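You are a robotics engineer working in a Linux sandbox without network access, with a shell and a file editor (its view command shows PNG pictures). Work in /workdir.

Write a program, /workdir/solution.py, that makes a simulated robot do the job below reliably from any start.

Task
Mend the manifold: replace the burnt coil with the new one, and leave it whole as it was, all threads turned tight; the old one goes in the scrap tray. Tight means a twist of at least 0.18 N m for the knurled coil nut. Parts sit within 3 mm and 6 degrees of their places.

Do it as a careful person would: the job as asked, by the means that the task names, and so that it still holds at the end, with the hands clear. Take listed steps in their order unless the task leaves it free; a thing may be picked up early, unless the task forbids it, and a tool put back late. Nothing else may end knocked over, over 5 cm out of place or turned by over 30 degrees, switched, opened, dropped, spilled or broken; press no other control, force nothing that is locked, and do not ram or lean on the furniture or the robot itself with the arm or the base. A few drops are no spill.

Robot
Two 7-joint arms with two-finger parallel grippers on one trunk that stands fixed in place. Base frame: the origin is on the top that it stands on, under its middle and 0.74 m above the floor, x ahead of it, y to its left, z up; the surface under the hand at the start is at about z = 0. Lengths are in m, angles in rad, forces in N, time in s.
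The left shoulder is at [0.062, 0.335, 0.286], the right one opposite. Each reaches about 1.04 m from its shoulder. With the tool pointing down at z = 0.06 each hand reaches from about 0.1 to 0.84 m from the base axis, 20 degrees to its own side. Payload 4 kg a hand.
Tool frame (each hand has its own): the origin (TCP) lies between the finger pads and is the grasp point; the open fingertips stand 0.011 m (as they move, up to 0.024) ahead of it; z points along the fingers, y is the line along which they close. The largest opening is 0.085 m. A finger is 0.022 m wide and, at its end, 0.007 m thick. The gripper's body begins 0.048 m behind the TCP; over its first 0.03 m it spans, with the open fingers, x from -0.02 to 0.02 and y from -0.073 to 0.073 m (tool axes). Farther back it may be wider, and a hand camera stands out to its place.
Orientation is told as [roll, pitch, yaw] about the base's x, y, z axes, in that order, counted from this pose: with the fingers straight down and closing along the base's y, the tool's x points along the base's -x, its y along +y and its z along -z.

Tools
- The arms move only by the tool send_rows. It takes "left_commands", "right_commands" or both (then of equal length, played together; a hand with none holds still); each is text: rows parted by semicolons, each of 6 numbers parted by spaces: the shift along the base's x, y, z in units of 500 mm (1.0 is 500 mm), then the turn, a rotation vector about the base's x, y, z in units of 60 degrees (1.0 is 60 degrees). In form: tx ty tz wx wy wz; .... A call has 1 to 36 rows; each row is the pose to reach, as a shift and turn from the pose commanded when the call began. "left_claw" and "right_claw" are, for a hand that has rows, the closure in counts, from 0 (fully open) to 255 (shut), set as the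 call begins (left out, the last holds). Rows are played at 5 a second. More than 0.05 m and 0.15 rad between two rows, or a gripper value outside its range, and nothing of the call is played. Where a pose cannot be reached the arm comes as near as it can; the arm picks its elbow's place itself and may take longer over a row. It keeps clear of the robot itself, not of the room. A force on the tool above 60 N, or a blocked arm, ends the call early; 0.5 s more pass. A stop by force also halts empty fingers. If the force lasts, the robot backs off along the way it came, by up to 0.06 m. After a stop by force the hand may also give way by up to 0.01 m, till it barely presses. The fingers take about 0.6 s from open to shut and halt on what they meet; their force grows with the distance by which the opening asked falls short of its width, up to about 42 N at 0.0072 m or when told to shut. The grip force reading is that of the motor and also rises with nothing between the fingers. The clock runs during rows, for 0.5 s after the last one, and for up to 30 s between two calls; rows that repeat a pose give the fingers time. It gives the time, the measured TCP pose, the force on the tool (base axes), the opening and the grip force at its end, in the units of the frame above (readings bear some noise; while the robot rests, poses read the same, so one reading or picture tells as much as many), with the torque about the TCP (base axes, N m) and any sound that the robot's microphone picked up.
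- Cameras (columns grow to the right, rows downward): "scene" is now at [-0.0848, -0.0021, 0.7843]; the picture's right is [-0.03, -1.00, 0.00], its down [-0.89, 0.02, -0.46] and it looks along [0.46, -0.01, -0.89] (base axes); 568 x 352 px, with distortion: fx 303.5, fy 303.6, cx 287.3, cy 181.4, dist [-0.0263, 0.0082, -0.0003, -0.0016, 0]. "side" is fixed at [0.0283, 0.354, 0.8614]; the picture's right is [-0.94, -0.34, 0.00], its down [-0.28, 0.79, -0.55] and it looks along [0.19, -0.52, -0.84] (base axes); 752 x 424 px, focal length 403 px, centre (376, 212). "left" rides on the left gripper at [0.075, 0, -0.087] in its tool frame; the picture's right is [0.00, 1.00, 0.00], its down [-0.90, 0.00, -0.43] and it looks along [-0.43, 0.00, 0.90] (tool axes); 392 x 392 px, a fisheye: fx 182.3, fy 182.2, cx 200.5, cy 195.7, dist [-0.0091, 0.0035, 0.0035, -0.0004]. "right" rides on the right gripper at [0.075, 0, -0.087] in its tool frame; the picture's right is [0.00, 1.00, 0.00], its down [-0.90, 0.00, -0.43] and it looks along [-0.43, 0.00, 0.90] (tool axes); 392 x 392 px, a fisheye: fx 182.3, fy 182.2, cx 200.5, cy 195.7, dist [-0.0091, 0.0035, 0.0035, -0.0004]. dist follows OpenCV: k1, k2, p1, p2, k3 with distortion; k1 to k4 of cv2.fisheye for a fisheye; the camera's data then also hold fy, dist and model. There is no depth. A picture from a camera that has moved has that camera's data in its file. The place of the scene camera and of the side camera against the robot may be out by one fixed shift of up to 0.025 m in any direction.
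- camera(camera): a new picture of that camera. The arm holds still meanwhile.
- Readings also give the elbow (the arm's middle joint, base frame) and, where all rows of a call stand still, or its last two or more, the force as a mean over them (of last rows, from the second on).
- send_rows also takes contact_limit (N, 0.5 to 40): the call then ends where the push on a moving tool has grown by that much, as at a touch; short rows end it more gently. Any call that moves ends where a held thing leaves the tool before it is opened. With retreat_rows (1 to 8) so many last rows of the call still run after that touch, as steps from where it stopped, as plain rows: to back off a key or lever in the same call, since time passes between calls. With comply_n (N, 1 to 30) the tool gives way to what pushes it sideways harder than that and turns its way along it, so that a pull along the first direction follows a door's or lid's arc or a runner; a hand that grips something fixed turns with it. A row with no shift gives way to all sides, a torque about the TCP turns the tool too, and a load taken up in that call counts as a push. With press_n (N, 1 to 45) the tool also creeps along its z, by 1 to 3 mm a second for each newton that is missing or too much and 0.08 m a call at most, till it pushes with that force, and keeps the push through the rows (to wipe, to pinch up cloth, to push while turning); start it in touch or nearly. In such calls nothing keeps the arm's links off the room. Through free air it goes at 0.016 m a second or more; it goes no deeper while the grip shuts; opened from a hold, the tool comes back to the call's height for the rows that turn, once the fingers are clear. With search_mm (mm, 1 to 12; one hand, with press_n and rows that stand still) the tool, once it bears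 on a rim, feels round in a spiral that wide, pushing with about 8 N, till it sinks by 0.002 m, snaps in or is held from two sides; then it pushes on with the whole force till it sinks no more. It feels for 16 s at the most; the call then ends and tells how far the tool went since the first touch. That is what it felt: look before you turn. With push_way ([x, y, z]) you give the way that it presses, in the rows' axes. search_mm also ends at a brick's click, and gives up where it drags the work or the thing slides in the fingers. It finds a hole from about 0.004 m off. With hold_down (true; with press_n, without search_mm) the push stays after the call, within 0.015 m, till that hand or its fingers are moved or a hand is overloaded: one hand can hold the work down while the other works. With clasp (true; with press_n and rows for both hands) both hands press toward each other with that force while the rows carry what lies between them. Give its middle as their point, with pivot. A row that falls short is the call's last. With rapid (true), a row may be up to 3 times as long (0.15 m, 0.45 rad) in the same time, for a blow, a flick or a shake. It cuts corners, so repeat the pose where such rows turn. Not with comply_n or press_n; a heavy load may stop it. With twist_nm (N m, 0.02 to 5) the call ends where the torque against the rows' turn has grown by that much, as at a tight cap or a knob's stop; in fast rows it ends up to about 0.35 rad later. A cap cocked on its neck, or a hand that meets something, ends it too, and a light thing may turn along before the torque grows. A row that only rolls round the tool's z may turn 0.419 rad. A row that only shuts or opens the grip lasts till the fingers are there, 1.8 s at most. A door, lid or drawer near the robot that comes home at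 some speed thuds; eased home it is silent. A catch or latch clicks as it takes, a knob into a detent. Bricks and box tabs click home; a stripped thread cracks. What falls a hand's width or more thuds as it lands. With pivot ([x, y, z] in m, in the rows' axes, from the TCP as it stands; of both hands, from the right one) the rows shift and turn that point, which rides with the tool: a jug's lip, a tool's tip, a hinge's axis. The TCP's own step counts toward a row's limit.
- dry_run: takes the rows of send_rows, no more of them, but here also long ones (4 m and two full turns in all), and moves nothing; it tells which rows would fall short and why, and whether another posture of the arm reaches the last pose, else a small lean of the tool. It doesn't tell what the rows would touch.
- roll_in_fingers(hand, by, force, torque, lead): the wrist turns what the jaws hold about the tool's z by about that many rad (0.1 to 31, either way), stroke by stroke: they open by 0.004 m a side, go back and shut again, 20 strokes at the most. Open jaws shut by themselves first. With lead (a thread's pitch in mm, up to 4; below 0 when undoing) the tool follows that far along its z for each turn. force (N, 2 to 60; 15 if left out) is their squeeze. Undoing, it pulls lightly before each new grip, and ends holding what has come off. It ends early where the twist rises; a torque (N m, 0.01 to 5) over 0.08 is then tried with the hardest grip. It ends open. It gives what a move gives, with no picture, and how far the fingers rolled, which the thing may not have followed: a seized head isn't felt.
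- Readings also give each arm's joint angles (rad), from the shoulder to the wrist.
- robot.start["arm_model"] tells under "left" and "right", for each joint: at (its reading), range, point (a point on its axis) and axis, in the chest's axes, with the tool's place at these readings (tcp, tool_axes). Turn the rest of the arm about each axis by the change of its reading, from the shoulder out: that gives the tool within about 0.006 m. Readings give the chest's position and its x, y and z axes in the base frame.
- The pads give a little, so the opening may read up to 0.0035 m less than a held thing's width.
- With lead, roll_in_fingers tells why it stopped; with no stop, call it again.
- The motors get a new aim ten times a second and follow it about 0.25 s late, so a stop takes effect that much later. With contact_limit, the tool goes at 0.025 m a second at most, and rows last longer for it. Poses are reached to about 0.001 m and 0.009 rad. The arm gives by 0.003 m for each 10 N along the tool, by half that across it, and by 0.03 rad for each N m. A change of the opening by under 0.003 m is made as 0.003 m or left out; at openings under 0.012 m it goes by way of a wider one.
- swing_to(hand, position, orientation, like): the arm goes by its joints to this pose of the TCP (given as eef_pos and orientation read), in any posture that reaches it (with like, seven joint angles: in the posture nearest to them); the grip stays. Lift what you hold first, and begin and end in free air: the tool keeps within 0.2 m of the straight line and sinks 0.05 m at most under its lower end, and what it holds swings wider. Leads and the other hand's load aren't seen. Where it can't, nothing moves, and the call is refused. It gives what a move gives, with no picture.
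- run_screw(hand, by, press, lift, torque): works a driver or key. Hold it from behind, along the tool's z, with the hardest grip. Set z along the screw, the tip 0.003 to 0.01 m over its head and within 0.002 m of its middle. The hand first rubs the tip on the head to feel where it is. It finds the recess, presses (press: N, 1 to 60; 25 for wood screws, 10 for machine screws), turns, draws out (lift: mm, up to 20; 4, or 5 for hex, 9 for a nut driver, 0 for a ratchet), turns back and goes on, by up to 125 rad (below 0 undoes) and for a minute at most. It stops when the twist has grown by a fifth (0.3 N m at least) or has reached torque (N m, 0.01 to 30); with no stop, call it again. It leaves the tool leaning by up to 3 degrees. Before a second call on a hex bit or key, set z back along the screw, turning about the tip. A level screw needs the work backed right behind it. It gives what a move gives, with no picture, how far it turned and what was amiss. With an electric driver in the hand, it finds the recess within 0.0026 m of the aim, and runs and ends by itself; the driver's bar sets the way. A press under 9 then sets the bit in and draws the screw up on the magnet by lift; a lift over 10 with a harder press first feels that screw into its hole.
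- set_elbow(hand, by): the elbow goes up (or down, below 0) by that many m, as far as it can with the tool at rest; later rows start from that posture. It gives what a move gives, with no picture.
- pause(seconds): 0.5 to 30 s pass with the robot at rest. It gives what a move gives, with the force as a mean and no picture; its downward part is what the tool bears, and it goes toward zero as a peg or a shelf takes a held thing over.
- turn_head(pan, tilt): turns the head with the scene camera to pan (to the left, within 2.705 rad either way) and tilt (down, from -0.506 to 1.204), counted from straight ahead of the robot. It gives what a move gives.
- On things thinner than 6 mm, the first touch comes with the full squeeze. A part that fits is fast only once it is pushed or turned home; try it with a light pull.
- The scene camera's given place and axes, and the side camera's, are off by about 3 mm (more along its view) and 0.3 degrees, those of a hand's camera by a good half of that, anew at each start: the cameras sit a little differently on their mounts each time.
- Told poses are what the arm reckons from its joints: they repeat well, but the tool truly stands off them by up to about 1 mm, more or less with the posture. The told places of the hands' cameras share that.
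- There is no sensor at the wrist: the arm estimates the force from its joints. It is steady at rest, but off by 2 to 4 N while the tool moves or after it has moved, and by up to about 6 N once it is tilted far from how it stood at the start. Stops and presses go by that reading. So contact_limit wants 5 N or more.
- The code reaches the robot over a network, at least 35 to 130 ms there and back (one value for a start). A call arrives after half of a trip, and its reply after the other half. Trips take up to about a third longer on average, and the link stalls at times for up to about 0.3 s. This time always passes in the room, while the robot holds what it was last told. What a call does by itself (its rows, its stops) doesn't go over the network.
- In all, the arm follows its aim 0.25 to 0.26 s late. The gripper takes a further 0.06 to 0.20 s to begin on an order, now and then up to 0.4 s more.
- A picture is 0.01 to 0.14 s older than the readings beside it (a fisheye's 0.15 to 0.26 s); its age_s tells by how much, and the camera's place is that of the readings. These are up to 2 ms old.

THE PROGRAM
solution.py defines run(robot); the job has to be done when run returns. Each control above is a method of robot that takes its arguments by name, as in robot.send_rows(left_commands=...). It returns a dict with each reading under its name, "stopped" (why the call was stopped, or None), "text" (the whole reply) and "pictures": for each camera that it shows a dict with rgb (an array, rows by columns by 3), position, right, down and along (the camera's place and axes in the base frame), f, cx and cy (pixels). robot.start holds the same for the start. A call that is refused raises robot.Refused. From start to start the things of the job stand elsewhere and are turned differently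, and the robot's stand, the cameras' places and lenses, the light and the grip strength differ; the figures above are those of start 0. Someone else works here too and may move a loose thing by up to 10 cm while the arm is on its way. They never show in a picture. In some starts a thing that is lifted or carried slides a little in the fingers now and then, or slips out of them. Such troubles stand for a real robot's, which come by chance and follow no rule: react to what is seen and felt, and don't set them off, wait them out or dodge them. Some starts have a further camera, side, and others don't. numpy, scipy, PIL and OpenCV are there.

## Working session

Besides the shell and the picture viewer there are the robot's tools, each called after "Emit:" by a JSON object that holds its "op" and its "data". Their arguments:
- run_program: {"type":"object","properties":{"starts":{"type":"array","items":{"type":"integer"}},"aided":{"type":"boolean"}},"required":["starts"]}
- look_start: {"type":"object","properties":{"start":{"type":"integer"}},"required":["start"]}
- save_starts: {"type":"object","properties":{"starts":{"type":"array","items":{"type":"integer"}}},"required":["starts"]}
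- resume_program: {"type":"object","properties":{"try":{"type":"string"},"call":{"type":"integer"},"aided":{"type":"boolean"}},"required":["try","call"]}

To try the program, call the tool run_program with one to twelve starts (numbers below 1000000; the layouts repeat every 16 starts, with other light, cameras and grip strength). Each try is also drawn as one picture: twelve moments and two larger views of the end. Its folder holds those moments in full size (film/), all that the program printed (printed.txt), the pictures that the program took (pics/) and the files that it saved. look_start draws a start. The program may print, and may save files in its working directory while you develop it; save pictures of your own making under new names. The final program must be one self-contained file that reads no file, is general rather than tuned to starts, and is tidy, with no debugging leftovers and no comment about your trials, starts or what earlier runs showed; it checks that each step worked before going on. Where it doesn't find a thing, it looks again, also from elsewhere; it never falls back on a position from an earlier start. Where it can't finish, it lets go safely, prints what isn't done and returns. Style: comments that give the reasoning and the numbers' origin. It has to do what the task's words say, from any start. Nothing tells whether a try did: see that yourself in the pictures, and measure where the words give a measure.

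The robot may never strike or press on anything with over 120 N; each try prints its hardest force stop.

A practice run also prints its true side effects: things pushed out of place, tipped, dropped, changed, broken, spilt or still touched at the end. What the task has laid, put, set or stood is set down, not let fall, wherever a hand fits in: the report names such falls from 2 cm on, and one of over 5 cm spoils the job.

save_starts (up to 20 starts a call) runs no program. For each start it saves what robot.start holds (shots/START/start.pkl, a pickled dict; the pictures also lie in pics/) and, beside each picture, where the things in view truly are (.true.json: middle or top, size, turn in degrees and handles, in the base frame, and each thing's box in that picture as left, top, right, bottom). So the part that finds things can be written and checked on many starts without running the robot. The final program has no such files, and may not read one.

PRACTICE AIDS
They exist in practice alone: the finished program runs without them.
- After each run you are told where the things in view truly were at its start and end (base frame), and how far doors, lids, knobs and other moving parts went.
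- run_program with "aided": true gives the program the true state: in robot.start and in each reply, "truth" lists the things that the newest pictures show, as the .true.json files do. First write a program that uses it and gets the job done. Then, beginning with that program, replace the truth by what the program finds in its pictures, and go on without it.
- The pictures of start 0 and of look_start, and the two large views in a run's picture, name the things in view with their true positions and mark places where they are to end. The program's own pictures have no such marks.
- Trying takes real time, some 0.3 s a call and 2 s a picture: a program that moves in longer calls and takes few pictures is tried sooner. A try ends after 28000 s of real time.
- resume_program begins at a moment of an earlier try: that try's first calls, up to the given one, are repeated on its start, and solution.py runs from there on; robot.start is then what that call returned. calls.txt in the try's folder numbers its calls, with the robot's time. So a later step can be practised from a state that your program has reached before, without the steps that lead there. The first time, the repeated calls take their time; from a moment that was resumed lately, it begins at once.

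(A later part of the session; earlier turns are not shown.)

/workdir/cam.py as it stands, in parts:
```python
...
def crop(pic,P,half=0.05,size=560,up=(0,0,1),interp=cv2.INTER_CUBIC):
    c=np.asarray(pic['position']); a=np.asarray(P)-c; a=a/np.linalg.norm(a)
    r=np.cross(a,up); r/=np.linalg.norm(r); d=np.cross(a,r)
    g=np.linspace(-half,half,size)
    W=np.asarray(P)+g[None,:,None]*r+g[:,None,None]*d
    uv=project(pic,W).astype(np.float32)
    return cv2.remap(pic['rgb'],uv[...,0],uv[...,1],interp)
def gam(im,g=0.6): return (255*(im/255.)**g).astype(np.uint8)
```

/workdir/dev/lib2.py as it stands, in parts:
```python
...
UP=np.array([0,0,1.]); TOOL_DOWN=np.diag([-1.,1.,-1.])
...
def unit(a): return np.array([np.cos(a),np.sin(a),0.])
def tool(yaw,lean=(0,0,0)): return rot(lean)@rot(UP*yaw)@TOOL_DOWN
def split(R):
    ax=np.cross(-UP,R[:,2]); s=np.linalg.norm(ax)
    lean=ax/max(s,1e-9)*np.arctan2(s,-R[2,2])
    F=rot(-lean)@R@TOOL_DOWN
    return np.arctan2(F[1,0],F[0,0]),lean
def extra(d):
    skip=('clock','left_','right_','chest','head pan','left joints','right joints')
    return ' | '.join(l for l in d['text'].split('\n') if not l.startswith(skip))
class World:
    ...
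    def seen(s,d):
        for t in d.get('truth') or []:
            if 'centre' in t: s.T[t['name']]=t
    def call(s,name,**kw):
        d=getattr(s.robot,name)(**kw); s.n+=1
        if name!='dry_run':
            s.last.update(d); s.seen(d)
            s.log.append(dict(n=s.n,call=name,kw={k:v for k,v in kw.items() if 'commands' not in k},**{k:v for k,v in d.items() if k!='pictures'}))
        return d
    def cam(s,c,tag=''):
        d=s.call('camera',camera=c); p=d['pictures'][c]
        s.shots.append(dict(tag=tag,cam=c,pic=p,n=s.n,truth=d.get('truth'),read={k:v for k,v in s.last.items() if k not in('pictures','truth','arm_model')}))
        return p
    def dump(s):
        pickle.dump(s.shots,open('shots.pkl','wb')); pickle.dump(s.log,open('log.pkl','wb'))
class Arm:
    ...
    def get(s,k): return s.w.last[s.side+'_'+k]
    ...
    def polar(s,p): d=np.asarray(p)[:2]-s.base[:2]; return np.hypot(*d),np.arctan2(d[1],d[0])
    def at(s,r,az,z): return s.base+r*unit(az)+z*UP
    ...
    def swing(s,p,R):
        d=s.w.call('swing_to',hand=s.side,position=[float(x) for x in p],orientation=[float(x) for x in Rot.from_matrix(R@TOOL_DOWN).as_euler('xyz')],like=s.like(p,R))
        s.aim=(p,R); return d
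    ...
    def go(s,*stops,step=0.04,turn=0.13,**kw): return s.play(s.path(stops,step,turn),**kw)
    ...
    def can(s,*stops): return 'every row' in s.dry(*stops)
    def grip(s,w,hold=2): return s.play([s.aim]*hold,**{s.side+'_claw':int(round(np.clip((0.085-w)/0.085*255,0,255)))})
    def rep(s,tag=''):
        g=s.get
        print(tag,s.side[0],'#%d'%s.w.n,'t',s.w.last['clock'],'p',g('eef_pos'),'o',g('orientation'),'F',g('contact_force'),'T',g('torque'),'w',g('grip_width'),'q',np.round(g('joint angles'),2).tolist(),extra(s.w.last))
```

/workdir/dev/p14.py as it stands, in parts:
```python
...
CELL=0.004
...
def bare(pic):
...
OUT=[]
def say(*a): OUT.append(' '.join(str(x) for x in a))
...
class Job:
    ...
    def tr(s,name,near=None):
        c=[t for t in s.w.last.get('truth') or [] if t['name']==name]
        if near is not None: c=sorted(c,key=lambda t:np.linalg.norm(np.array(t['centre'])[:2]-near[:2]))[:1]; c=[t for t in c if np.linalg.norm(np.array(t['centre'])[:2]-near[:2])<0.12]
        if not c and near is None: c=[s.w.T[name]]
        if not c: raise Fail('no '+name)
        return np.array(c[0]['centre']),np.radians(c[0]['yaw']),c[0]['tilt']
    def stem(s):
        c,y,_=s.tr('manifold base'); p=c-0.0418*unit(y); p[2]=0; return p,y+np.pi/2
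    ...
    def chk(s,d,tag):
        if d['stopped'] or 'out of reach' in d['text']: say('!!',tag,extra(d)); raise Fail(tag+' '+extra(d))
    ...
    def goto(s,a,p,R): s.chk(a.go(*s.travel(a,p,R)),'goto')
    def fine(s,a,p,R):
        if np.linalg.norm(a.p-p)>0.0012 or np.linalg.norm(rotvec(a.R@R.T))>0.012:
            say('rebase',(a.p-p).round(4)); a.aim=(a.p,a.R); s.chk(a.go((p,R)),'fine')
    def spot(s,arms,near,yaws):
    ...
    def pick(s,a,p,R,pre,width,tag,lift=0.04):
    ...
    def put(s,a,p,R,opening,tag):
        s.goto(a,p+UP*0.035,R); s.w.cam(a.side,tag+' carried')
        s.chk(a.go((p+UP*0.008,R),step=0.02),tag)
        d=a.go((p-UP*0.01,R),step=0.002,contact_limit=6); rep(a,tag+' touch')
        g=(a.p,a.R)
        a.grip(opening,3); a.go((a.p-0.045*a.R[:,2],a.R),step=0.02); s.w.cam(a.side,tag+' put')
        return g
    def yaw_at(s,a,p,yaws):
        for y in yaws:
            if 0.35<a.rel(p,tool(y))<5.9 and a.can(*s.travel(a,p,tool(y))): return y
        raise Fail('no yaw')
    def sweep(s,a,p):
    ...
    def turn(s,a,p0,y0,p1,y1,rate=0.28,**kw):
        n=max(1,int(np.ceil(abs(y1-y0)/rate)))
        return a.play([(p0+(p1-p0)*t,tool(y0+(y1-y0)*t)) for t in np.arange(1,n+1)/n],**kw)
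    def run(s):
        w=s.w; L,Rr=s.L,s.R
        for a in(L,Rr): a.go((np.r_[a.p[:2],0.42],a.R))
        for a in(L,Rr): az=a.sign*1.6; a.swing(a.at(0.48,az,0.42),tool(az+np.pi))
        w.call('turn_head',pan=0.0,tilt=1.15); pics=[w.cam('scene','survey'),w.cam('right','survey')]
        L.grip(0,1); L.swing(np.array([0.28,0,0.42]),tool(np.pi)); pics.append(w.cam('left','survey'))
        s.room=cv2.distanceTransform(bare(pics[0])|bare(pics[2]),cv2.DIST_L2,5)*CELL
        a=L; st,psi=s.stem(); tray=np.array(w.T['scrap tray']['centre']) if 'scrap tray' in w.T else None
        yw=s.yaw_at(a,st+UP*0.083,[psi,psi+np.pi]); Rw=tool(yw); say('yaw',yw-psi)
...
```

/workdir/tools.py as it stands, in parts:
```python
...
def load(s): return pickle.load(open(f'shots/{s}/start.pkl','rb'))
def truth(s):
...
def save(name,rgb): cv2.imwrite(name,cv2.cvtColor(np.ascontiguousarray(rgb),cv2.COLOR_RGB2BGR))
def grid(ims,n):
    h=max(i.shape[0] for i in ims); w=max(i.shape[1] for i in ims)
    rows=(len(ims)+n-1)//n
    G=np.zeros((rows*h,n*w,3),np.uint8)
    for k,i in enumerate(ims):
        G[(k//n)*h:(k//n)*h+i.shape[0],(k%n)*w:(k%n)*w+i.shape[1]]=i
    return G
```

```bash
cd /workdir && cat dev/fitman.py && cat tools.py cam.py show.py dev/v1.py
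```

```text
from vis0 import *
import json
D.update(lx0=-83,lx1=-2,ly0=-50,ly1=-35)
keys=[k for k in D if k not in('hr','nhr','sx','cz','ez','px','py')]
runs=sorted(glob.glob('runs/018_*'))+sorted(glob.glob('runs/019_*'))[2:]
data=[]
for r in runs:
    S=[x for x in pickle.load(open(r+'/shots.pkl','rb')) if x['tag'] in('calib','elbow before')]
    c,y=tpose(S[0],'manifold base')
    data.append(dict(run=r,S=S,G=[grads(x['pic']) for x in S],q=np.r_[c[0],c[1],0,y,np.zeros(6)],q0=np.r_[c[0],c[1],0,y]))
for it,sig in enumerate([3,3,2,2,1.5,1.5,1,1,1,.8,.8,.8,.8,.8]):
    solids=manifold(D); E,counts=edges(solids); free=it>=3
    dE=[(edges(manifold({**D,k:D[k]+0.01}),counts)[0]['p']-E['p'])/0.01 for k in keys] if free else []
    nk=len(dE); N=nk+10*len(data); H=np.zeros((N,N)); g=np.zeros(N); res=[]
    for j,d in enumerate(data):
        q=d['q']; idx=np.r_[np.arange(nk),nk+10*j+np.arange(10)]
        for x,G in zip(d['S'],d['G']):
            pic=corrected(x['pic'],q[4:]); R=rot(UP*q[3])
            i,uv,n,dens=active(x,pic,solids,E,q[:3],R); off,st=measure(G,uv,n,sig)
            f=lambda q,P:(project(corrected(x['pic'],q[4:]),P@rot(UP*q[3]).T+q[:3])*n).sum(1)
            P=E['p'][i]; f0=f(q,P)
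            J=np.array([(f(q,P+0.01*e[i])-f0)/0.01 for e in dE]+[(f(q+1e-6*e,P)-f0)/1e-6 for e in np.eye(10)]).T
            w=np.minimum(dens,2)*st**2/(st**2+15**2)/(1+(off/(0.5*sig))**2)**2/4
            H[np.ix_(idx,idx)]+=J.T@(w[:,None]*J); g[idx]+=J.T@(w*off); res.append(off[st>15])
        pr=1/np.array([1e-3,1e-3,0.7e-3,0.01,1.5e-3,1.5e-3,1.5e-3,0.003,0.003,0.003])**2
        k=nk+10*j+np.arange(10); H[k,k]+=pr; g[k]+=pr*(np.r_[d['q0'],np.zeros(6)]-q)
    H[np.arange(nk),np.arange(nk)]+=2
    s=np.linalg.solve(H,g)
    for k,v in zip(keys[:nk],s): D[k]+=v
    for j,d in enumerate(data): d['q']=d['q']+s[nk+10*j:nk+10*j+10]
    print(it,sig,'median |r| %.3f'%np.median(np.abs(np.concatenate(res))))
print({k:round(float(v),2) for k,v in D.items()})
for d in data: print(d['run'][5:],((d['q'][:3]-d['q0'][:3])*1e3).round(1),round(np.degrees(d['q'][3]-d['q0'][3]),2),(d['q'][4:7]*1e3).round(1),np.degrees(d['q'][7:]).round(2))
pickle.dump((D,{d['run']:d['q'] for d in data}),open('dev/man.pkl','wb'))
d=data[1]; q=d['q']
save('v/a.png',grid([overlay(corrected(x['pic'],q[4:]),manifold(D),q[:3],rot(UP*q[3]),q[:3]+UP*0.052,0.1,900) for x in d['S'][1:3]],2))
import pickle, json, glob, numpy as np, cv2
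def load(s): return pickle.load(open(f'shots/{s}/start.pkl','rb'))
def truth(s):
    out=[]
    seen=set()
    for c in ['scene','side','left','right']:
        try: t=json.load(open(f'shots/{s}/pics/000_{c}.true.json'))
        except: continue
        for th in t['things']:
            k=(th['name'],tuple(th.get('centre',th.get('top',[]))))
            if k not in seen: seen.add(k); out.append(th)
    return out
def save(name,rgb): cv2.imwrite(name,cv2.cvtColor(np.ascontiguousarray(rgb),cv2.COLOR_RGB2BGR))
def grid(ims,n):
    h=max(i.shape[0] for i in ims); w=max(i.shape[1] for i in ims)
    rows=(len(ims)+n-1)//n
    G=np.zeros((rows*h,n*w,3),np.uint8)
    for k,i in enumerate(ims):
        G[(k//n)*h:(k//n)*h+i.shape[0],(k%n)*w:(k%n)*w+i.shape[1]]=i
    return G
import numpy as np, cv2
def project(pic,P):
    P=np.asarray(P,float); sh=P.shape[:-1]
    q=(P.reshape(-1,3)-np.asarray(pic['position']))@np.array([pic['right'],pic['down'],pic['along']]).T
    x,y,z=q.T; fy=pic.get('fy',pic['f']); d=pic.get('dist')
    if pic.get('model')=='fisheye':
        r=np.hypot(x,y)+1e-12; th=np.arctan2(r,z); t2=th*th
        s=th*(1+t2*(d[0]+t2*(d[1]+t2*(d[2]+t2*d[3]))))/r
        u,v=x*s,y*s
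    else:
        z=np.maximum(z,1e-6); u,v=x/z,y/z
        if d is not None:
            r2=u*u+v*v; k=1+r2*(d[0]+r2*(d[1]+r2*d[4]))
            u,v=u*k+2*d[2]*u*v+d[3]*(r2+2*u*u), v*k+d[2]*(r2+2*v*v)+2*d[3]*u*v
    return np.stack([pic['cx']+pic['f']*u,pic['cy']+fy*v],-1).reshape(*sh,2)
def crop(pic,P,half=0.05,size=560,up=(0,0,1),interp=cv2.INTER_CUBIC):
    c=np.asarray(pic['position']); a=np.asarray(P)-c; a=a/np.linalg.norm(a)
    r=np.cross(a,up); r/=np.linalg.norm(r); d=np.cross(a,r)
    g=np.linspace(-half,half,size)
    W=np.asarray(P)+g[None,:,None]*r+g[:,None,None]*d
    uv=project(pic,W).astype(np.float32)
    return cv2.remap(pic['rgb'],uv[...,0],uv[...,1],interp)
def gam(im,g=0.6): return (255*(im/255.)**g).astype(np.uint8)
import sys,pickle
from tools import *
run=sys.argv[1]; tag=sys.argv[2]; n=int(sys.argv[3]) if len(sys.argv)>3 else 3; sc=float(sys.argv[4]) if len(sys.argv)>4 else 1.5
S=pickle.load(open(f'{run}/shots.pkl','rb'))
ims=[cv2.resize(s['pic']['rgb'][::-1,::-1] if s['cam'] in('left','right') else s['pic']['rgb'],None,fx=sc,fy=sc,interpolation=cv2.INTER_CUBIC) for s in S if s['tag'].startswith(tag)]
save('v/show.png',grid(ims,n))
from vis0 import *
D,Q=pickle.load(open('dev/man.pkl','rb'))
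r=sys.argv[1]; q=Q[r]; S=pickle.load(open(r+'/shots.pkl','rb')); R=rot(UP*q[3])
ims=[]
for x in [x for x in S if x['tag']=='calib'][:3]:
    pic=corrected(x['pic'],q[4:]); c=q[:3]+R@np.array([0.04,0,0.07])
    ims.append(gam(crop(pic,c,0.05,640),0.75))
for x in [x for x in S if x['tag']=='calib'][:3]:
    pic=corrected(x['pic'],q[4:]); c=q[:3]+R@np.array([0.04,0,0.07])
    ims.append(overlay(pic,manifold(D),q[:3],R,c,0.05,640))
save('v/a.png',grid(ims,3))
```

View /workdir/start0/pics/000_scene.png

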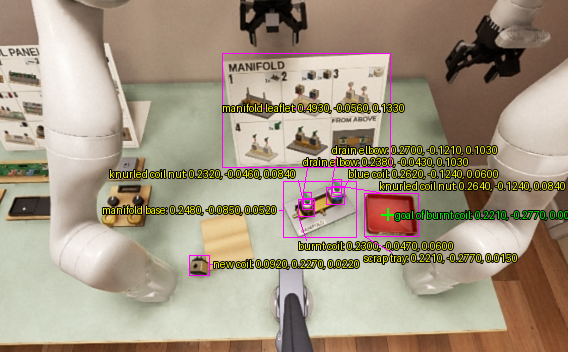

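```bash
cd /workdir && python3 dev/v1.py runs/018_start1 && python3 dev/lay.py | head -40; cat dev/lay.py
```

```text
LAY=[((0.232, -0.046), -67.0, (0.092, 0.227), 87.0, (0.221, -0.277)), ((0.178, 0.123), -109.0, (0.232, 0.331), -58.0, (0.198, -0.159)), ((0.222, -0.272), -70.0, (0.145, -0.11), -29.0, (0.107, -0.577)), ((0.159, 0.083), -74.0, (0.161, 0.298), 95.0, (0.194, -0.172)), ((0.277, 0.121), -105.0, (0.178, 0.214), 15.0, (0.206, -0.148)), ((0.277, 0.11), -113.0, (0.18, 0.276), 130.0, (0.123, -0.16)), ((0.261, 0.015), -84.0, (0.238, 0.147), -97.0, (0.209, -0.249)), ((0.203, -0.296), -54.0, (0.139, -0.153), -142.0, (0.165, -0.583)), ((0.193, 0.002), -54.0, (0.176, 0.16), 69.0, (0.23, -0.259)), ((0.211, -0.311), -80.0, (0.064, -0.239), 106.0, (0.097, -0.565)), ((0.212, -0.011), -107.0, (0.099, 0.173), 40.0, (0.193, -0.284)), ((0.205, 0.059), -116.0, (0.151, 0.242), 99.0, (0.134, -0.179)), ((0.241, -0.298), -86.0, (0.143, -0.079), 140.0, (0.142, -0.551)), ((0.254, 0.142), -78.0, (0.145, 0.289), 80.0, (0.121, -0.146)), ((0.23, -0.303), -97.0, (0.092, -0.117), -103.0, (0.135, -0.554)), ((0.18, 0.012), -124.0, (0.17, 0.129), -70.0, (0.22, -0.282))]
```

View /workdir/v/a.png

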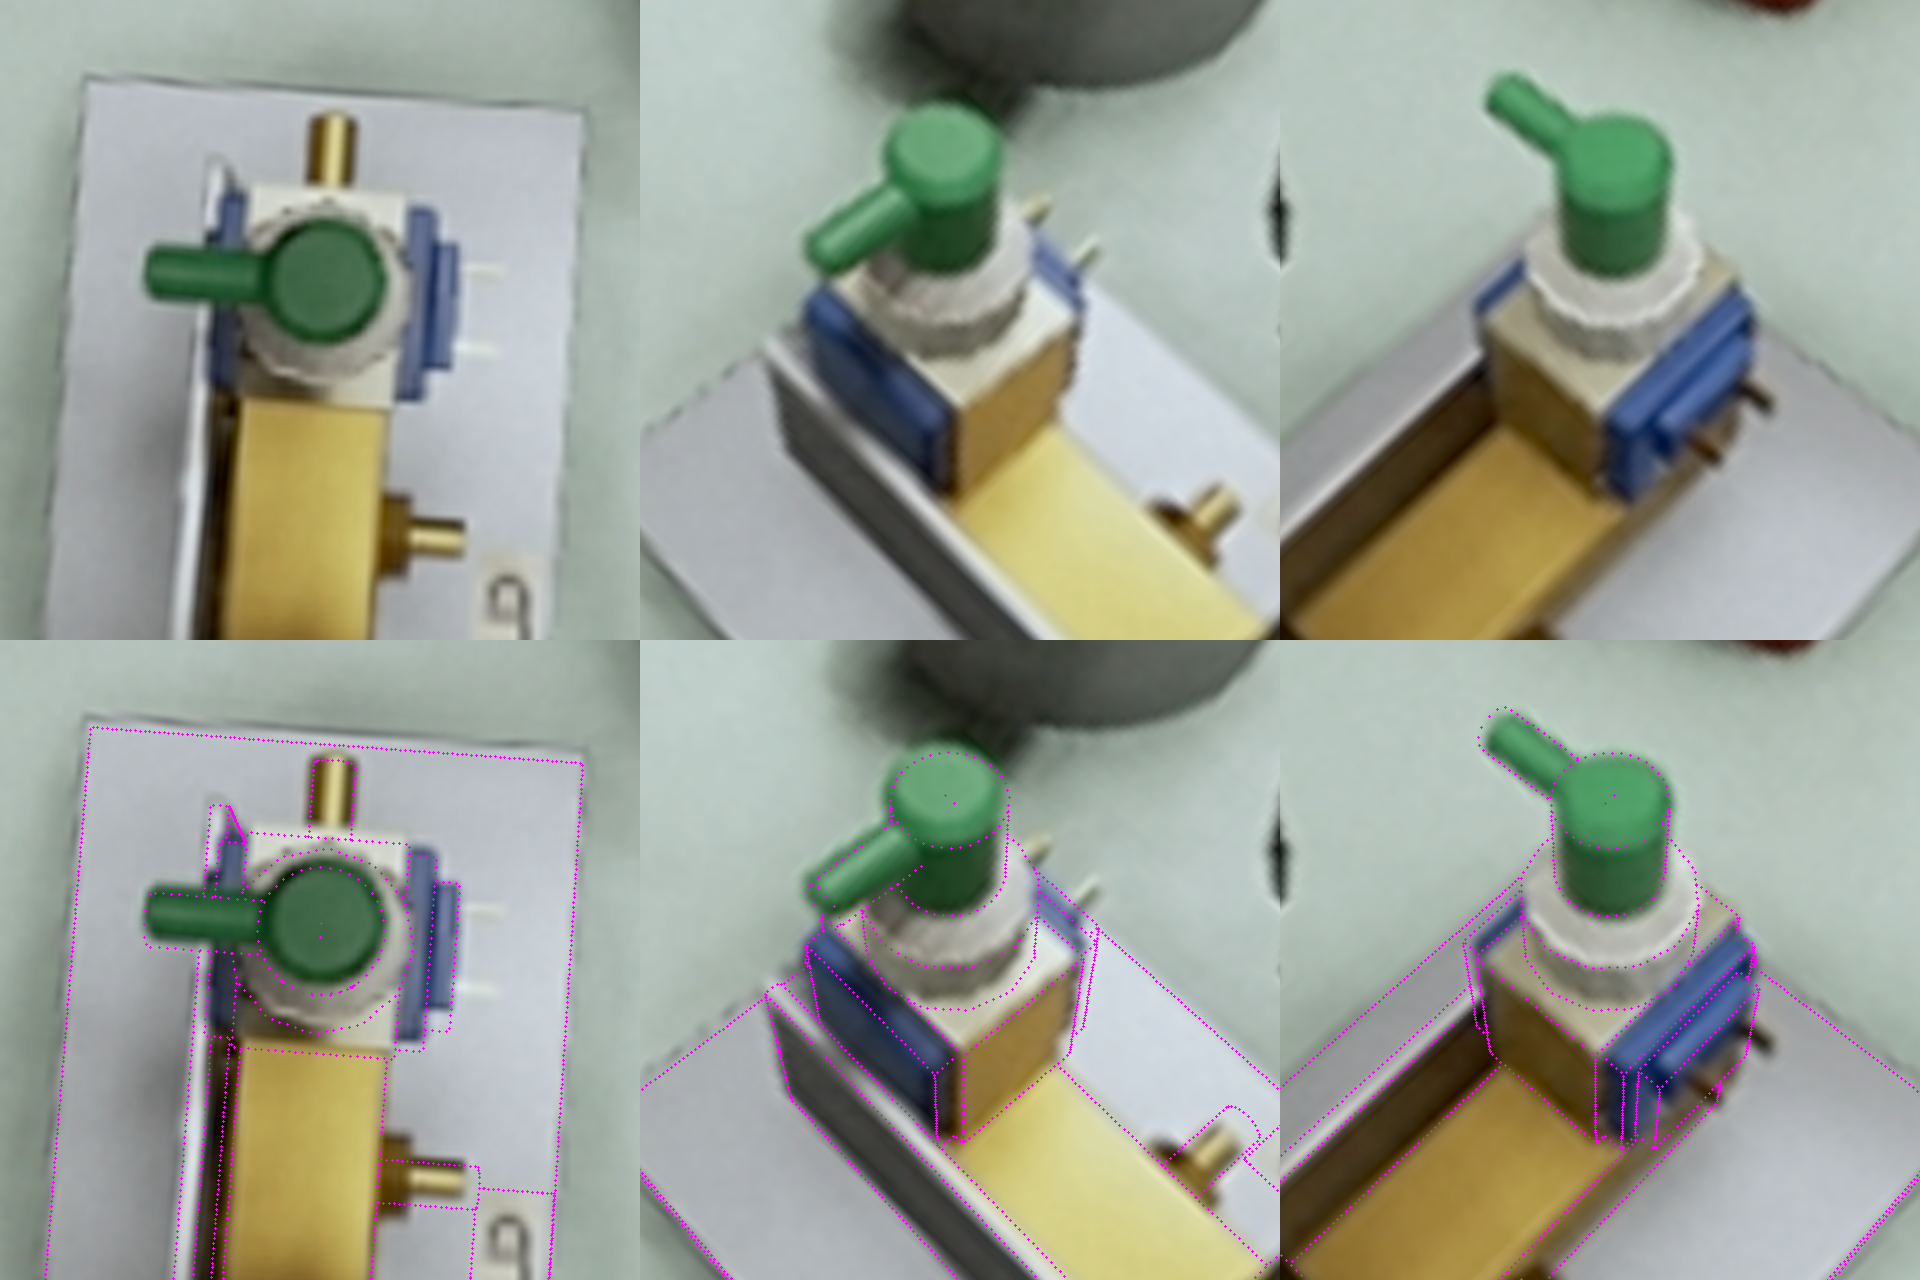

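```bash
cd /workdir && cat > dev/v2.py <<'E'
from vis0 import *
ims=[]
for r in sorted(glob.glob('runs/019_*')):
    S=pickle.load(open(r+'/shots.pkl','rb'))
    for x in S:
        if x['tag'].endswith(' close'):
            name=x['tag'][:-6]
            c=[t for t in x['truth'] if t['name']==name and t['centre'][2]<0.06]
            if not c: continue
            im=gam(crop(x['pic'],c[0]['centre'],0.04,160,up=-np.array(x['pic']['down'])*-1),0.8).copy()
            ims.append((name,im))
ims.sort(key=lambda t:t[0])
print(len(ims))
save('v/a.png',grid([i for _,i in ims][::max(1,len(ims)//96)][:96],12))
E
python3 dev/v2.py
```

```text
54
```

View /workdir/v/a.png

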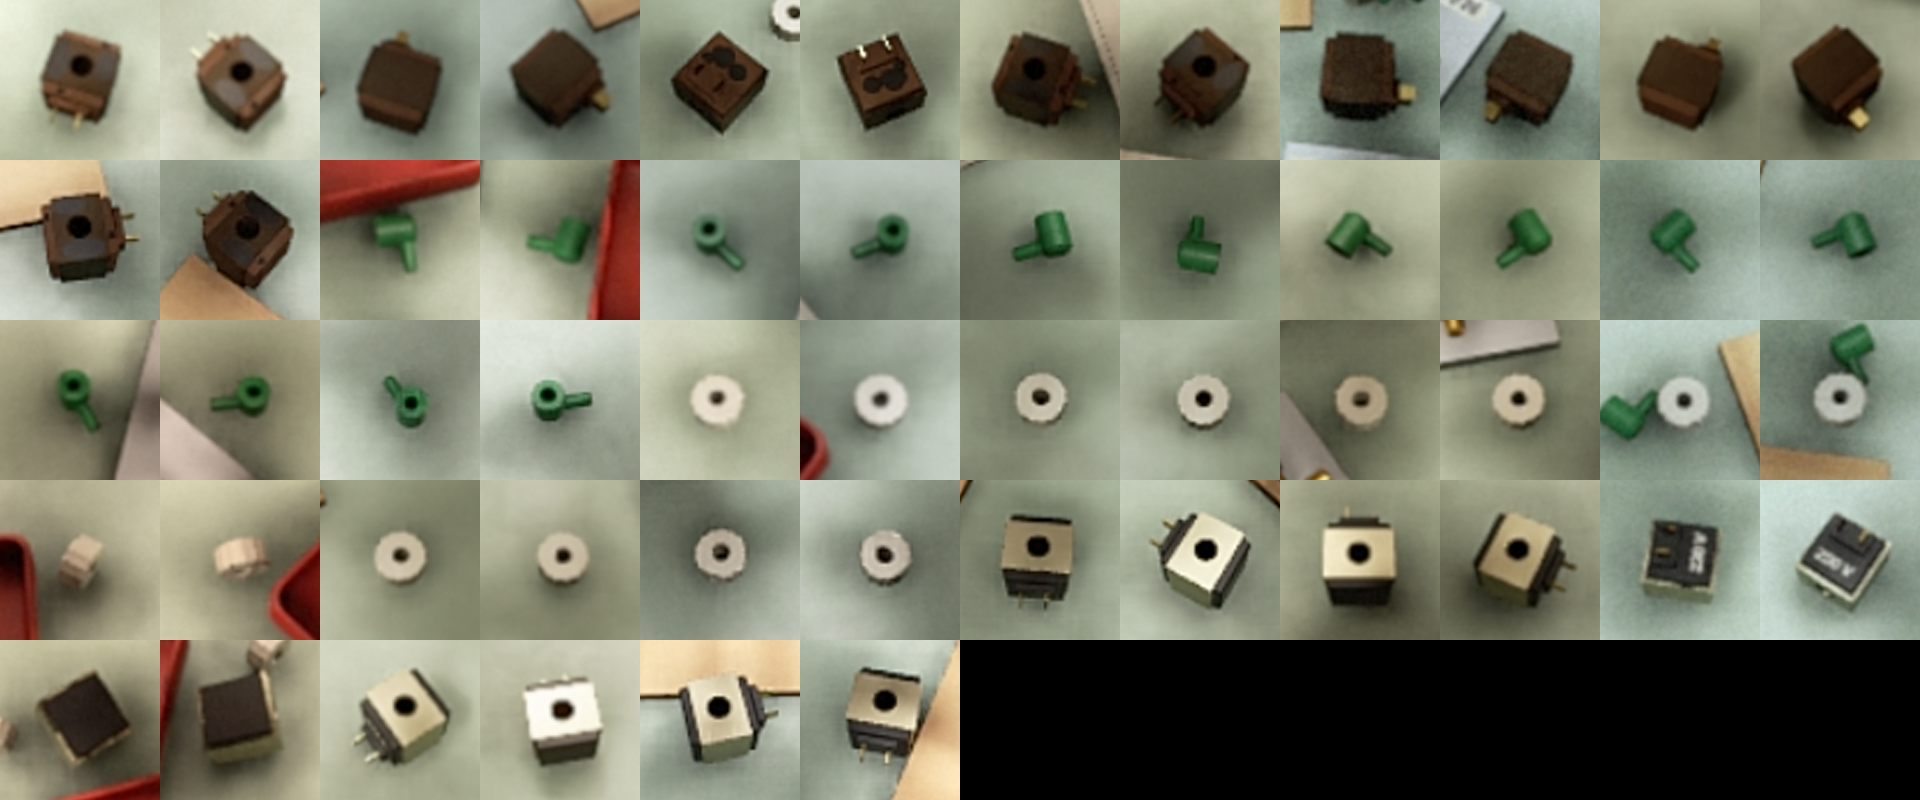

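```bash
cd /workdir && cat > dev/v3.py <<'E'
from vis0 import *
for r in sorted(glob.glob('runs/019_*')):
    S=pickle.load(open(r+'/shots.pkl','rb')); seen=set()
    for x in S:
        if x['tag'].endswith(' close'):
            name=x['tag'][:-6]
            c=[t for t in x['truth'] if t['name']==name and t['centre'][2]<0.06]
            if c and name not in seen: seen.add(name); print(r[9:],{k:v for k,v in c[0].items() if k!='box'})
from tools import truth
for s in range(16):
    T=truth(s)
    for t in T:
        if 'leaflet' in t['name'] and 'manifold' in t['name']: print(s,{k:v for k,v in t.items() if k!='box'})
print([ (t['name'],t.get('centre'),t.get('size')) for t in truth(2)])
for s in (0,4,9): print([t for t in truth(s) if t['name']=='new coil'])
E
python3 dev/v3.py
```

```text
start22 {'name': 'drain elbow', 'centre': [0.214, -0.163, 0.006], 'size': [0.016, 0.03, 0.02], 'yaw': 80.0, 'tilt': 90, 'foot_top_z': [-0.004, 0.017]}
start22 {'name': 'knurled coil nut', 'centre': [0.046, -0.212, 0.007], 'size': [0.026, 0.026, 0.013], 'yaw': -76.0, 'tilt': 0, 'foot_top_z': [0.0, 0.013]}
start22 {'name': 'burnt coil', 'centre': [0.062, 0.64, 0.018], 'size': [0.033, 0.038, 0.035], 'yaw': 33.0, 'tilt': 0, 'foot_top_z': [0.0, 0.035]}
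start26 {'name': 'drain elbow', 'centre': [0.337, 0.175, 0.01], 'size': [0.016, 0.03, 0.02], 'yaw': 57.0, 'tilt': 180, 'foot_top_z': [0.0, 0.02]}
start26 {'name': 'knurled coil nut', 'centre': [0.108, -0.215, 0.007], 'size': [0.026, 0.026, 0.013], 'yaw': 110.0, 'tilt': 180, 'foot_top_z': [0.0, 0.013]}
start26 {'name': 'burnt coil', 'centre': [0.272, 0.113, 0.017], 'size': [0.033, 0.038, 0.035], 'yaw': 157.0, 'tilt': 90, 'foot_top_z': [0.0, 0.033]}
start28 {'name': 'drain elbow', 'centre': [0.441, -0.216, 0.006], 'size': [0.016, 0.03, 0.02], 'yaw': -13.0, 'tilt': 90, 'foot_top_z': [-0.004, 0.017]}
start28 {'name': 'knurled coil nut', 'centre': [0.244, -0.082, 0.007], 'size': [0.026, 0.026, 0.013], 'yaw': 163.0, 'tilt': 180, 'foot_top_z': [0.0, 0.013]}
start28 {'name': 'burnt coil', 'centre': [0.232, -0.023, 0.019], 'size': [0.033, 0.038, 0.035], 'yaw': 14.0, 'tilt': 90, 'foot_top_z': [0.0, 0.038]}
start28 {'name': 'new coil', 'centre': [0.292, 0.038, 0.018], 'size': [0.033, 0.038, 0.035], 'yaw': -72.0, 'tilt': 0, 'foot_top_z': [0.0, 0.035]}
start29 {'name': 'drain elbow', 'centre': [0.161, 0.063, 0.006], 'size': [0.016, 0.03, 0.02], 'yaw': 16.0, 'tilt': 90, 'foot_top_z': [-0.004, 0.017]}
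start29 {'name': 'knurled coil nut', 'centre': [0.31, -0.006, 0.007], 'size': [0.026, 0.026, 0.013], 'yaw': -158.0, 'tilt': 180, 'foot_top_z': [0.0, 0.013]}
start29 {'name': 'burnt coil', 'centre': [0.325, -0.122, 0.018], 'size': [0.033, 0.038, 0.035], 'yaw': 51.0, 'tilt': 0, 'foot_top_z': [0.0, 0.035]}
start29 {'name': 'new coil', 'centre': [0.394, -0.284, 0.018], 'size': [0.033, 0.038, 0.035], 'yaw': -179.0, 'tilt': 0, 'foot_top_z': [0.0, 0.035]}
start30 {'name': 'drain elbow', 'centre': [0.247, -0.162, 0.006], 'size': [0.016, 0.03, 0.02], 'yaw': 36.0, 'tilt': 90, 'foot_top_z': [-0.004, 0.017]}
start30 {'name': 'knurled coil nut', 'centre': [0.222, -0.158, 0.007], 'size': [0.026, 0.026, 0.013], 'yaw': 8.0, 'tilt': 0, 'foot_top_z': [0.0, 0.013]}
start30 {'name': 'burnt coil', 'centre': [0.223, -0.222, 0.017], 'size': [0.033, 0.038, 0.035], 'yaw': -14.0, 'tilt': 90, 'foot_top_z': [0.0, 0.033]}
start30 {'name': 'new coil', 'centre': [0.352, -0.032, 0.019], 'size': [0.033, 0.038, 0.035], 'yaw': 22.0, 'tilt': 90, 'foot_top_z': [0.0, 0.038]}
start31 {'name': 'drain elbow', 'centre': [0.232, -0.05, 0.01], 'size': [0.016, 0.03, 0.02], 'yaw': -169.0, 'tilt': 180, 'foot_top_z': [0.0, 0.02]}
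start31 {'name': 'knurled coil nut', 'centre': [0.209, -0.184, 0.013], 'size': [0.026, 0.026, 0.013], 'yaw': -54.0, 'tilt': 90, 'foot_top_z': [-0.005, 0.031]}
start31 {'name': 'new coil', 'centre': [0.25, -0.208, 0.018], 'size': [0.033, 0.038, 0.035], 'yaw': 176.0, 'tilt': 77, 'foot_top_z': [-0.004, 0.041]}
start33 {'name': 'knurled coil nut', 'centre': [0.313, 0.18, 0.007], 'size': [0.026, 0.026, 0.013], 'yaw': -116.0, 'tilt': 0, 'foot_top_z': [0.0, 0.013]}
start33 {'name': 'burnt coil', 'centre': [0.257, -0.019, 0.017], 'size': [0.033, 0.038, 0.035], 'yaw': -30.0, 'tilt': 90, 'foot_top_z': [0.0, 0.033]}
start33 {'name': 'new coil', 'centre': [0.005, -0.159, 0.018], 'size': [0.033, 0.038, 0.035], 'yaw': 81.0, 'tilt': 180, 'foot_top_z': [0.0, 0.035]}
start39 {'name': 'drain elbow', 'centre': [0.344, -0.09, 0.01], 'size': [0.016, 0.03, 0.02], 'yaw': -177.0, 'tilt': 180, 'foot_top_z': [0.0, 0.02]}
start39 {'name': 'knurled coil nut', 'centre': [0.318, -0.257, 0.007], 'size': [0.026, 0.026, 0.013], 'yaw': -145.0, 'tilt': 180, 'foot_top_z': [0.0, 0.013]}
start39 {'name': 'burnt coil', 'centre': [0.245, -0.089, 0.018], 'size': [0.033, 0.038, 0.035], 'yaw': 165.0, 'tilt': 0, 'foot_top_z': [0.0, 0.035]}
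start39 {'name': 'new coil', 'centre': [0.166, -0.035, 0.018], 'size': [0.033, 0.038, 0.035], 'yaw': -89.0, 'tilt': 0, 'foot_top_z': [0.0, 0.035]}
0 {'name': 'manifold leaflet', 'centre': [0.493, -0.056, 0.133], 'size': [0.42, 0.193, 0.265], 'yaw': -88.0, 'tilt': 0, 'foot_top_z': [0.0, 0.265]}
1 {'name': 'manifold leaflet', 'centre': [0.466, -0.061, 0.133], 'size': [0.42, 0.193, 0.265], 'yaw': -93.0, 'tilt': 0, 'foot_top_z': [0.0, 0.265]}
2 {'name': 'manifold leaflet', 'centre': [0.486, -0.419, 0.133], 'size': [0.42, 0.193, 0.265], 'yaw': -90.0, 'tilt': 0, 'foot_top_z': [0.0, 0.265]}
3 {'name': 'manifold leaflet', 'centre': [0.487, 0.054, 0.133], 'size': [0.42, 0.193, 0.265], 'yaw': -106.0, 'tilt': 0, 'foot_top_z': [0.0, 0.265]}
4 {'name': 'manifold leaflet', 'centre': [0.501, 0.1, 0.133], 'size': [0.42, 0.193, 0.265], 'yaw': -80.0, 'tilt': 0, 'foot_top_z': [0.0, 0.265]}
5 {'name': 'manifold leaflet', 'centre': [0.465, -0.038, 0.133], 'size': [0.42, 0.193, 0.265], 'yaw': -91.0, 'tilt': 0, 'foot_top_z': [0.0, 0.265]}
6 {'name': 'manifold leaflet', 'centre': [0.493, -0.006, 0.133], 'size': [0.42, 0.193, 0.265], 'yaw': -94.0, 'tilt': 0, 'foot_top_z': [0.0, 0.265]}
7 {'name': 'manifold leaflet', 'centre': [0.492, -0.263, 0.133], 'size': [0.42, 0.193, 0.265], 'yaw': -106.0, 'tilt': 0, 'foot_top_z': [0.0, 0.265]}
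8 {'name': 'manifold leaflet', 'centre': [0.442, -0.054, 0.133], 'size': [0.42, 0.193, 0.265], 'yaw': -90.0, 'tilt': 0, 'foot_top_z': [0.0, 0.265]}
9 {'name': 'manifold leaflet', 'centre': [0.443, -0.481, 0.133], 'size': [0.42, 0.193, 0.265], 'yaw': -92.0, 'tilt': 0, 'foot_top_z': [0.0, 0.265]}
10 {'name': 'manifold leaflet', 'centre': [0.441, -0.037, 0.133], 'size': [0.42, 0.193, 0.265], 'yaw': -102.0, 'tilt': 0, 'foot_top_z': [0.0, 0.265]}
11 {'name': 'manifold leaflet', 'centre': [0.454, 0.113, 0.133], 'size': [0.42, 0.193, 0.265], 'yaw': -106.0, 'tilt': 0, 'foot_top_z': [0.0, 0.265]}
12 {'name': 'manifold leaflet', 'centre': [0.441, -0.484, 0.133], 'size': [0.42, 0.193, 0.265], 'yaw': -90.0, 'tilt': 0, 'foot_top_z': [0.0, 0.265]}
13 {'name': 'manifold leaflet', 'centre': [0.47, 0.033, 0.133], 'size': [0.42, 0.193, 0.265], 'yaw': -94.0, 'tilt': 0, 'foot_top_z': [0.0, 0.265]}
14 {'name': 'manifold leaflet', 'centre': [0.455, -0.333, 0.133], 'size': [0.42, 0.193, 0.265], 'yaw': -106.0, 'tilt': 0, 'foot_top_z': [0.0, 0.265]}
15 {'name': 'manifold leaflet', 'centre': [0.426, 0.051, 0.133], 'size': [0.42, 0.193, 0.265], 'yaw': -77.0, 'tilt': 0, 'foot_top_z': [0.0, 0.265]}
[('manifold base', [0.236, -0.311, 0.052], [0.176, 0.104, 0.104]), ('new coil', [0.145, -0.11, 0.026], [0.033, 0.038, 0.035]), ('blue coil', [0.248, -0.351, 0.06], [0.033, 0.038, 0.035]), ('knurled coil nut', [0.222, -0.271, 0.084], [0.026, 0.026, 0.013]), ('drain elbow', [0.228, -0.269, 0.103], [0.016, 0.03, 0.02]), ('knurled coil nut', [0.25, -0.35, 0.084], [0.026, 0.026, 0.013]), ('drain elbow', [0.257, -0.348, 0.103], [0.016, 0.03, 0.02]), ('burnt coil', [0.22, -0.272, 0.06], [0.033, 0.038, 0.035]), ('scrap', None, [0.124, 0.104]), ('manifold leaflet', [0.486, -0.419, 0.133], [0.42, 0.193, 0.265]), ('scrap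 tray', [0.107, -0.577, 0.015], [0.13, 0.11, 0.03]), ('panel dial', [0.279, 0.12, 0.017], [0.028, 0.028, 0.017]), ('display bezel', [0.319, 0.155, 0.013], [0.062, 0.022, 0.011])]
[{'name': 'new coil', 'centre': [0.092, 0.227, 0.022], 'size': [0.033, 0.038, 0.035], 'yaw': 87.0, 'tilt': 18, 'foot_top_z': [0.0, 0.043], 'box': [189, 255, 209, 275]}]
[{'name': 'new coil', 'centre': [0.178, 0.214, 0.02], 'size': [0.033, 0.038, 0.035], 'yaw': 15.0, 'tilt': 24, 'foot_top_z': [-0.003, 0.044], 'box': [234, 180, 248, 193]}]
[{'name': 'new coil', 'centre': [0.064, -0.239, 0.022], 'size': [0.033, 0.038, 0.035], 'yaw': 106.0, 'tilt': 18, 'foot_top_z': [0.0, 0.043], 'box': [247, 241, 263, 257]}]
```

```bash
cd /workdir && cat > dev/v4.py <<'E'
from vis0 import *
from tools import load
ims=[]
for s in range(16):
    p=load(s)['pictures']['scene']; ims.append(cv2.resize(p['rgb'],(480,298),interpolation=cv2.INTER_AREA))
save('v/a.png',grid(ims,4))
E
python3 dev/v4.py
```

```text
(no output)
```

View /workdir/v/a.png

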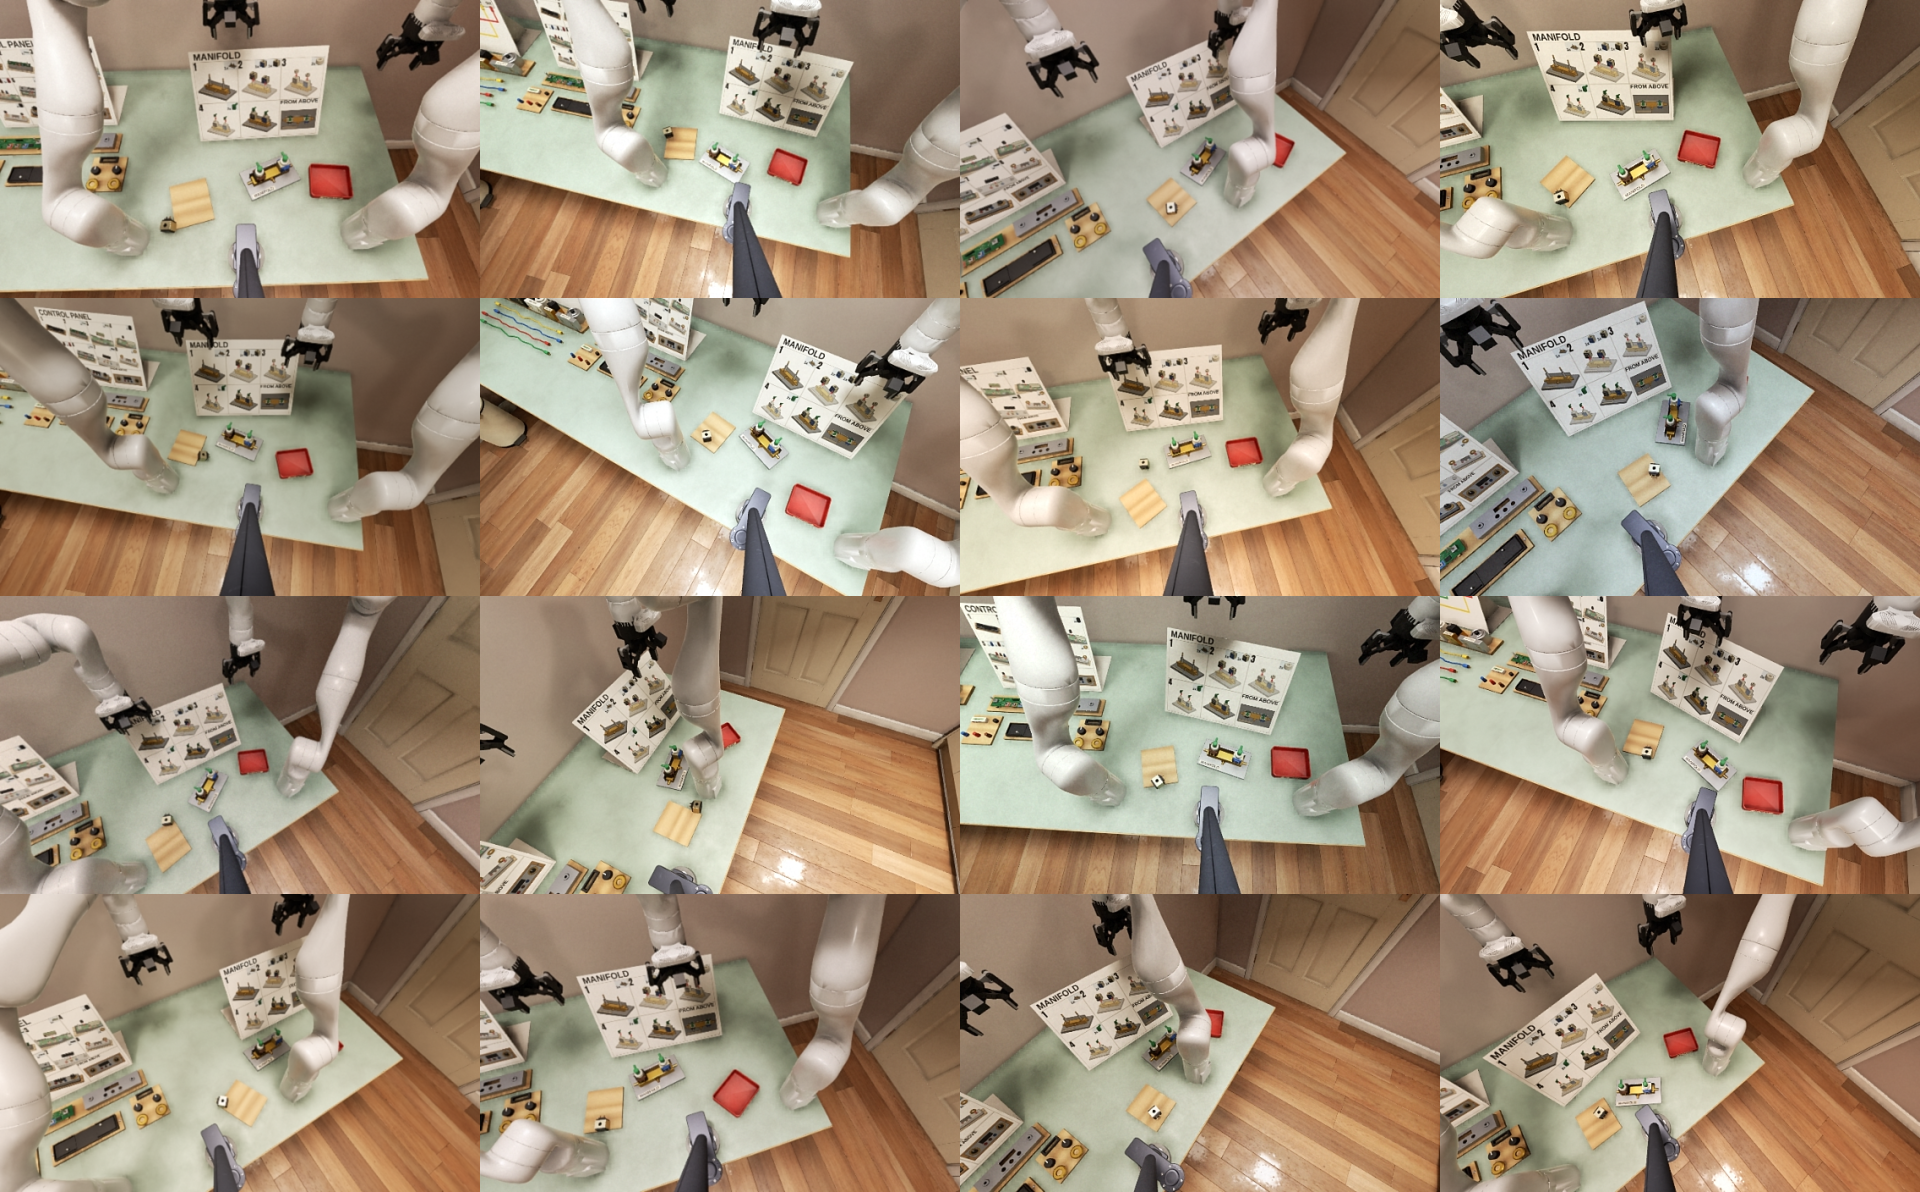

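```bash
cd /workdir && python3 - <<'E'
src=open('dev/p14.py').read()
head=src[:src.index('    def run(s):')]
body='''    def views(s,a,c,tag,h,lag=False):
        a.grip(0.085,1); az=a.polar(c)[1]
        for k,rel in enumerate(np.linspace(0.7,5.6,7)):
            y=az+rel
            for lean,d in ((0,h),(0.5,h+0.01)) if k%2 else ((0.5,h+0.01),(0,h)):
                R=tool(y,unit(y+np.pi/2)*-lean); p=c-d*R[:,2]
                if lean and (p+R@np.array([0.09,0,-0.15]))[0]>0.36: continue
                if not a.can((p,R)): continue
                d_=a.go((p,R))
                if d_['stopped'] or 'out of reach' in d_['text']: say('!! view',tag,extra(d_)); a.go((a.p+UP*0.03,a.R)); continue
                if lag and not lean and k in (1,3): s.w.cam('left',tag+' early')
                s.w.call('pause',seconds=0.7); s.w.cam('left',tag)
        a.go((c+UP*0.16,tool(az+np.pi)))
    def run(s):
        w=s.w; L,Rr=s.L,s.R
        for a in(L,Rr): a.go((np.r_[a.p[:2],0.42],a.R))
        for a in(L,Rr): az=a.sign*1.6; a.swing(a.at(0.48,az,0.42),tool(az+np.pi))
        w.call('turn_head',pan=0.0,tilt=1.15); w.call('pause',seconds=0.7); pics=[w.cam('scene','survey'),w.cam('right','survey')]
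        L.grip(0,1); L.swing(np.array([0.28,0,0.42]),tool(np.pi)); w.call('pause',seconds=0.7); pics.append(w.cam('left','survey'))
        s.room=cv2.distanceTransform(bare(pics[0])|bare(pics[2]),cv2.DIST_L2,5)*CELL
        a=L; st,psi=s.stem(); yw=psi; Rw=tool(yw)
        s.goto(a,st+UP*0.2,Rw); s.views(a,st+UP*0.1,'V full',0.075,True)
        st,psi=s.stem()
        s.pick(a,st+UP*0.118,Rw,0.04,0.0158,'elbow',0.025)
        pe=s.spot([a],st,0); ye=s.yaw_at(a,pe+UP*0.025,[yw,yw+np.pi/2,yw-np.pi/2,yw+np.pi])
        ge=s.put(a,pe+UP*0.0246,tool(ye),0.04,'elbow'); a.go((a.p+UP*0.06,a.R))
        s.goto(a,st+UP*0.2,Rw); s.views(a,st+UP*0.1,'V noelbow',0.075)
        st,psi=s.stem(); p=st+UP*0.1025; a.grip(0.04,1)
        s.goto(a,p+UP*0.045,Rw); w.cam('left','nut before'); s.chk(a.go((p,Rw),contact_limit=10),'nut down'); s.fine(a,p,Rw)
        lo,hi=s.sweep(a,p); y=split(a.R)[0]; tot=0
        while True:
            s.chk(s.turn(a,p,y,p,lo,0.38),'back'); s.fine(a,p,tool(lo)); a.grip(0,2)
            p1=p+UP*(hi-lo)/2/np.pi*0.00125
            s.chk(s.turn(a,p,lo,p1,hi),'undo'); tot+=hi-lo; p=p1; y=hi; rep(a,'undone %.2f'%(tot/2/np.pi))
            if tot>6.7*2*np.pi: break
            a.grip(0.036,2)
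        s.chk(a.go((a.aim[0]+UP*0.035,a.aim[1]),step=0.004,contact_limit=8),'nut lift'); rep(a,'nut lifted'); w.cam('left','nut lifted')
        pn=s.spot([a],st,0); yn=s.yaw_at(a,pn+UP*0.025,[yw,yw+np.pi/2,yw-np.pi/2,yw+np.pi])
        gn=s.put(a,pn+UP*0.0247,tool(yn),0.045,'nut')
        s.goto(a,st+UP*0.2,Rw); s.views(a,st+UP*0.1,'V nonut',0.075)
        st,psi=s.stem()
        s.pick(a,st+UP*0.083,Rw,0.05,0.0333,'burnt',0.075)
        tray=s.tr('scrap tray')[0]; tray[2]=0
        yt=s.yaw_at(a,tray+UP*0.045,[yw,yw+np.pi/2,yw-np.pi/2,yw+np.pi]); s.put(a,tray+UP*0.045,tool(yt),0.045,'burnt')
        s.goto(a,st+UP*0.2,Rw); s.views(a,st+UP*0.1,'V bare',0.075)
        s.goto(a,tray+UP*0.2,tool(yt)); s.views(a,tray+UP*0.03,'V tray',0.09)
        s.goto(a,pe+UP*0.2,tool(ye)); s.views(a,pe+UP*0.01,'V elbow',0.14)
        s.goto(a,pn+UP*0.2,tool(yn)); s.views(a,pn+UP*0.01,'V nut',0.14)
        c,cy,tilt=s.tr('new coil'); b=L if L.polar(c)[0]>0.24 else None
        if b: s.goto(a,np.r_[c[:2],0.2],Rw); s.views(a,c,'V coil',0.13)
def run(robot):
    j=Job(robot)
    try: j.run()
    except (Fail,robot.Refused) as e:
        print('FAIL',e)
    finally:
        j.w.dump(); open('out.txt','w').write('\\n'.join(OUT))
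'''
open('dev/p16.py','w').write(head+body)
E
cat dev/lib2.py dev/p16.py > solution.py
```

```text
(no output)
```

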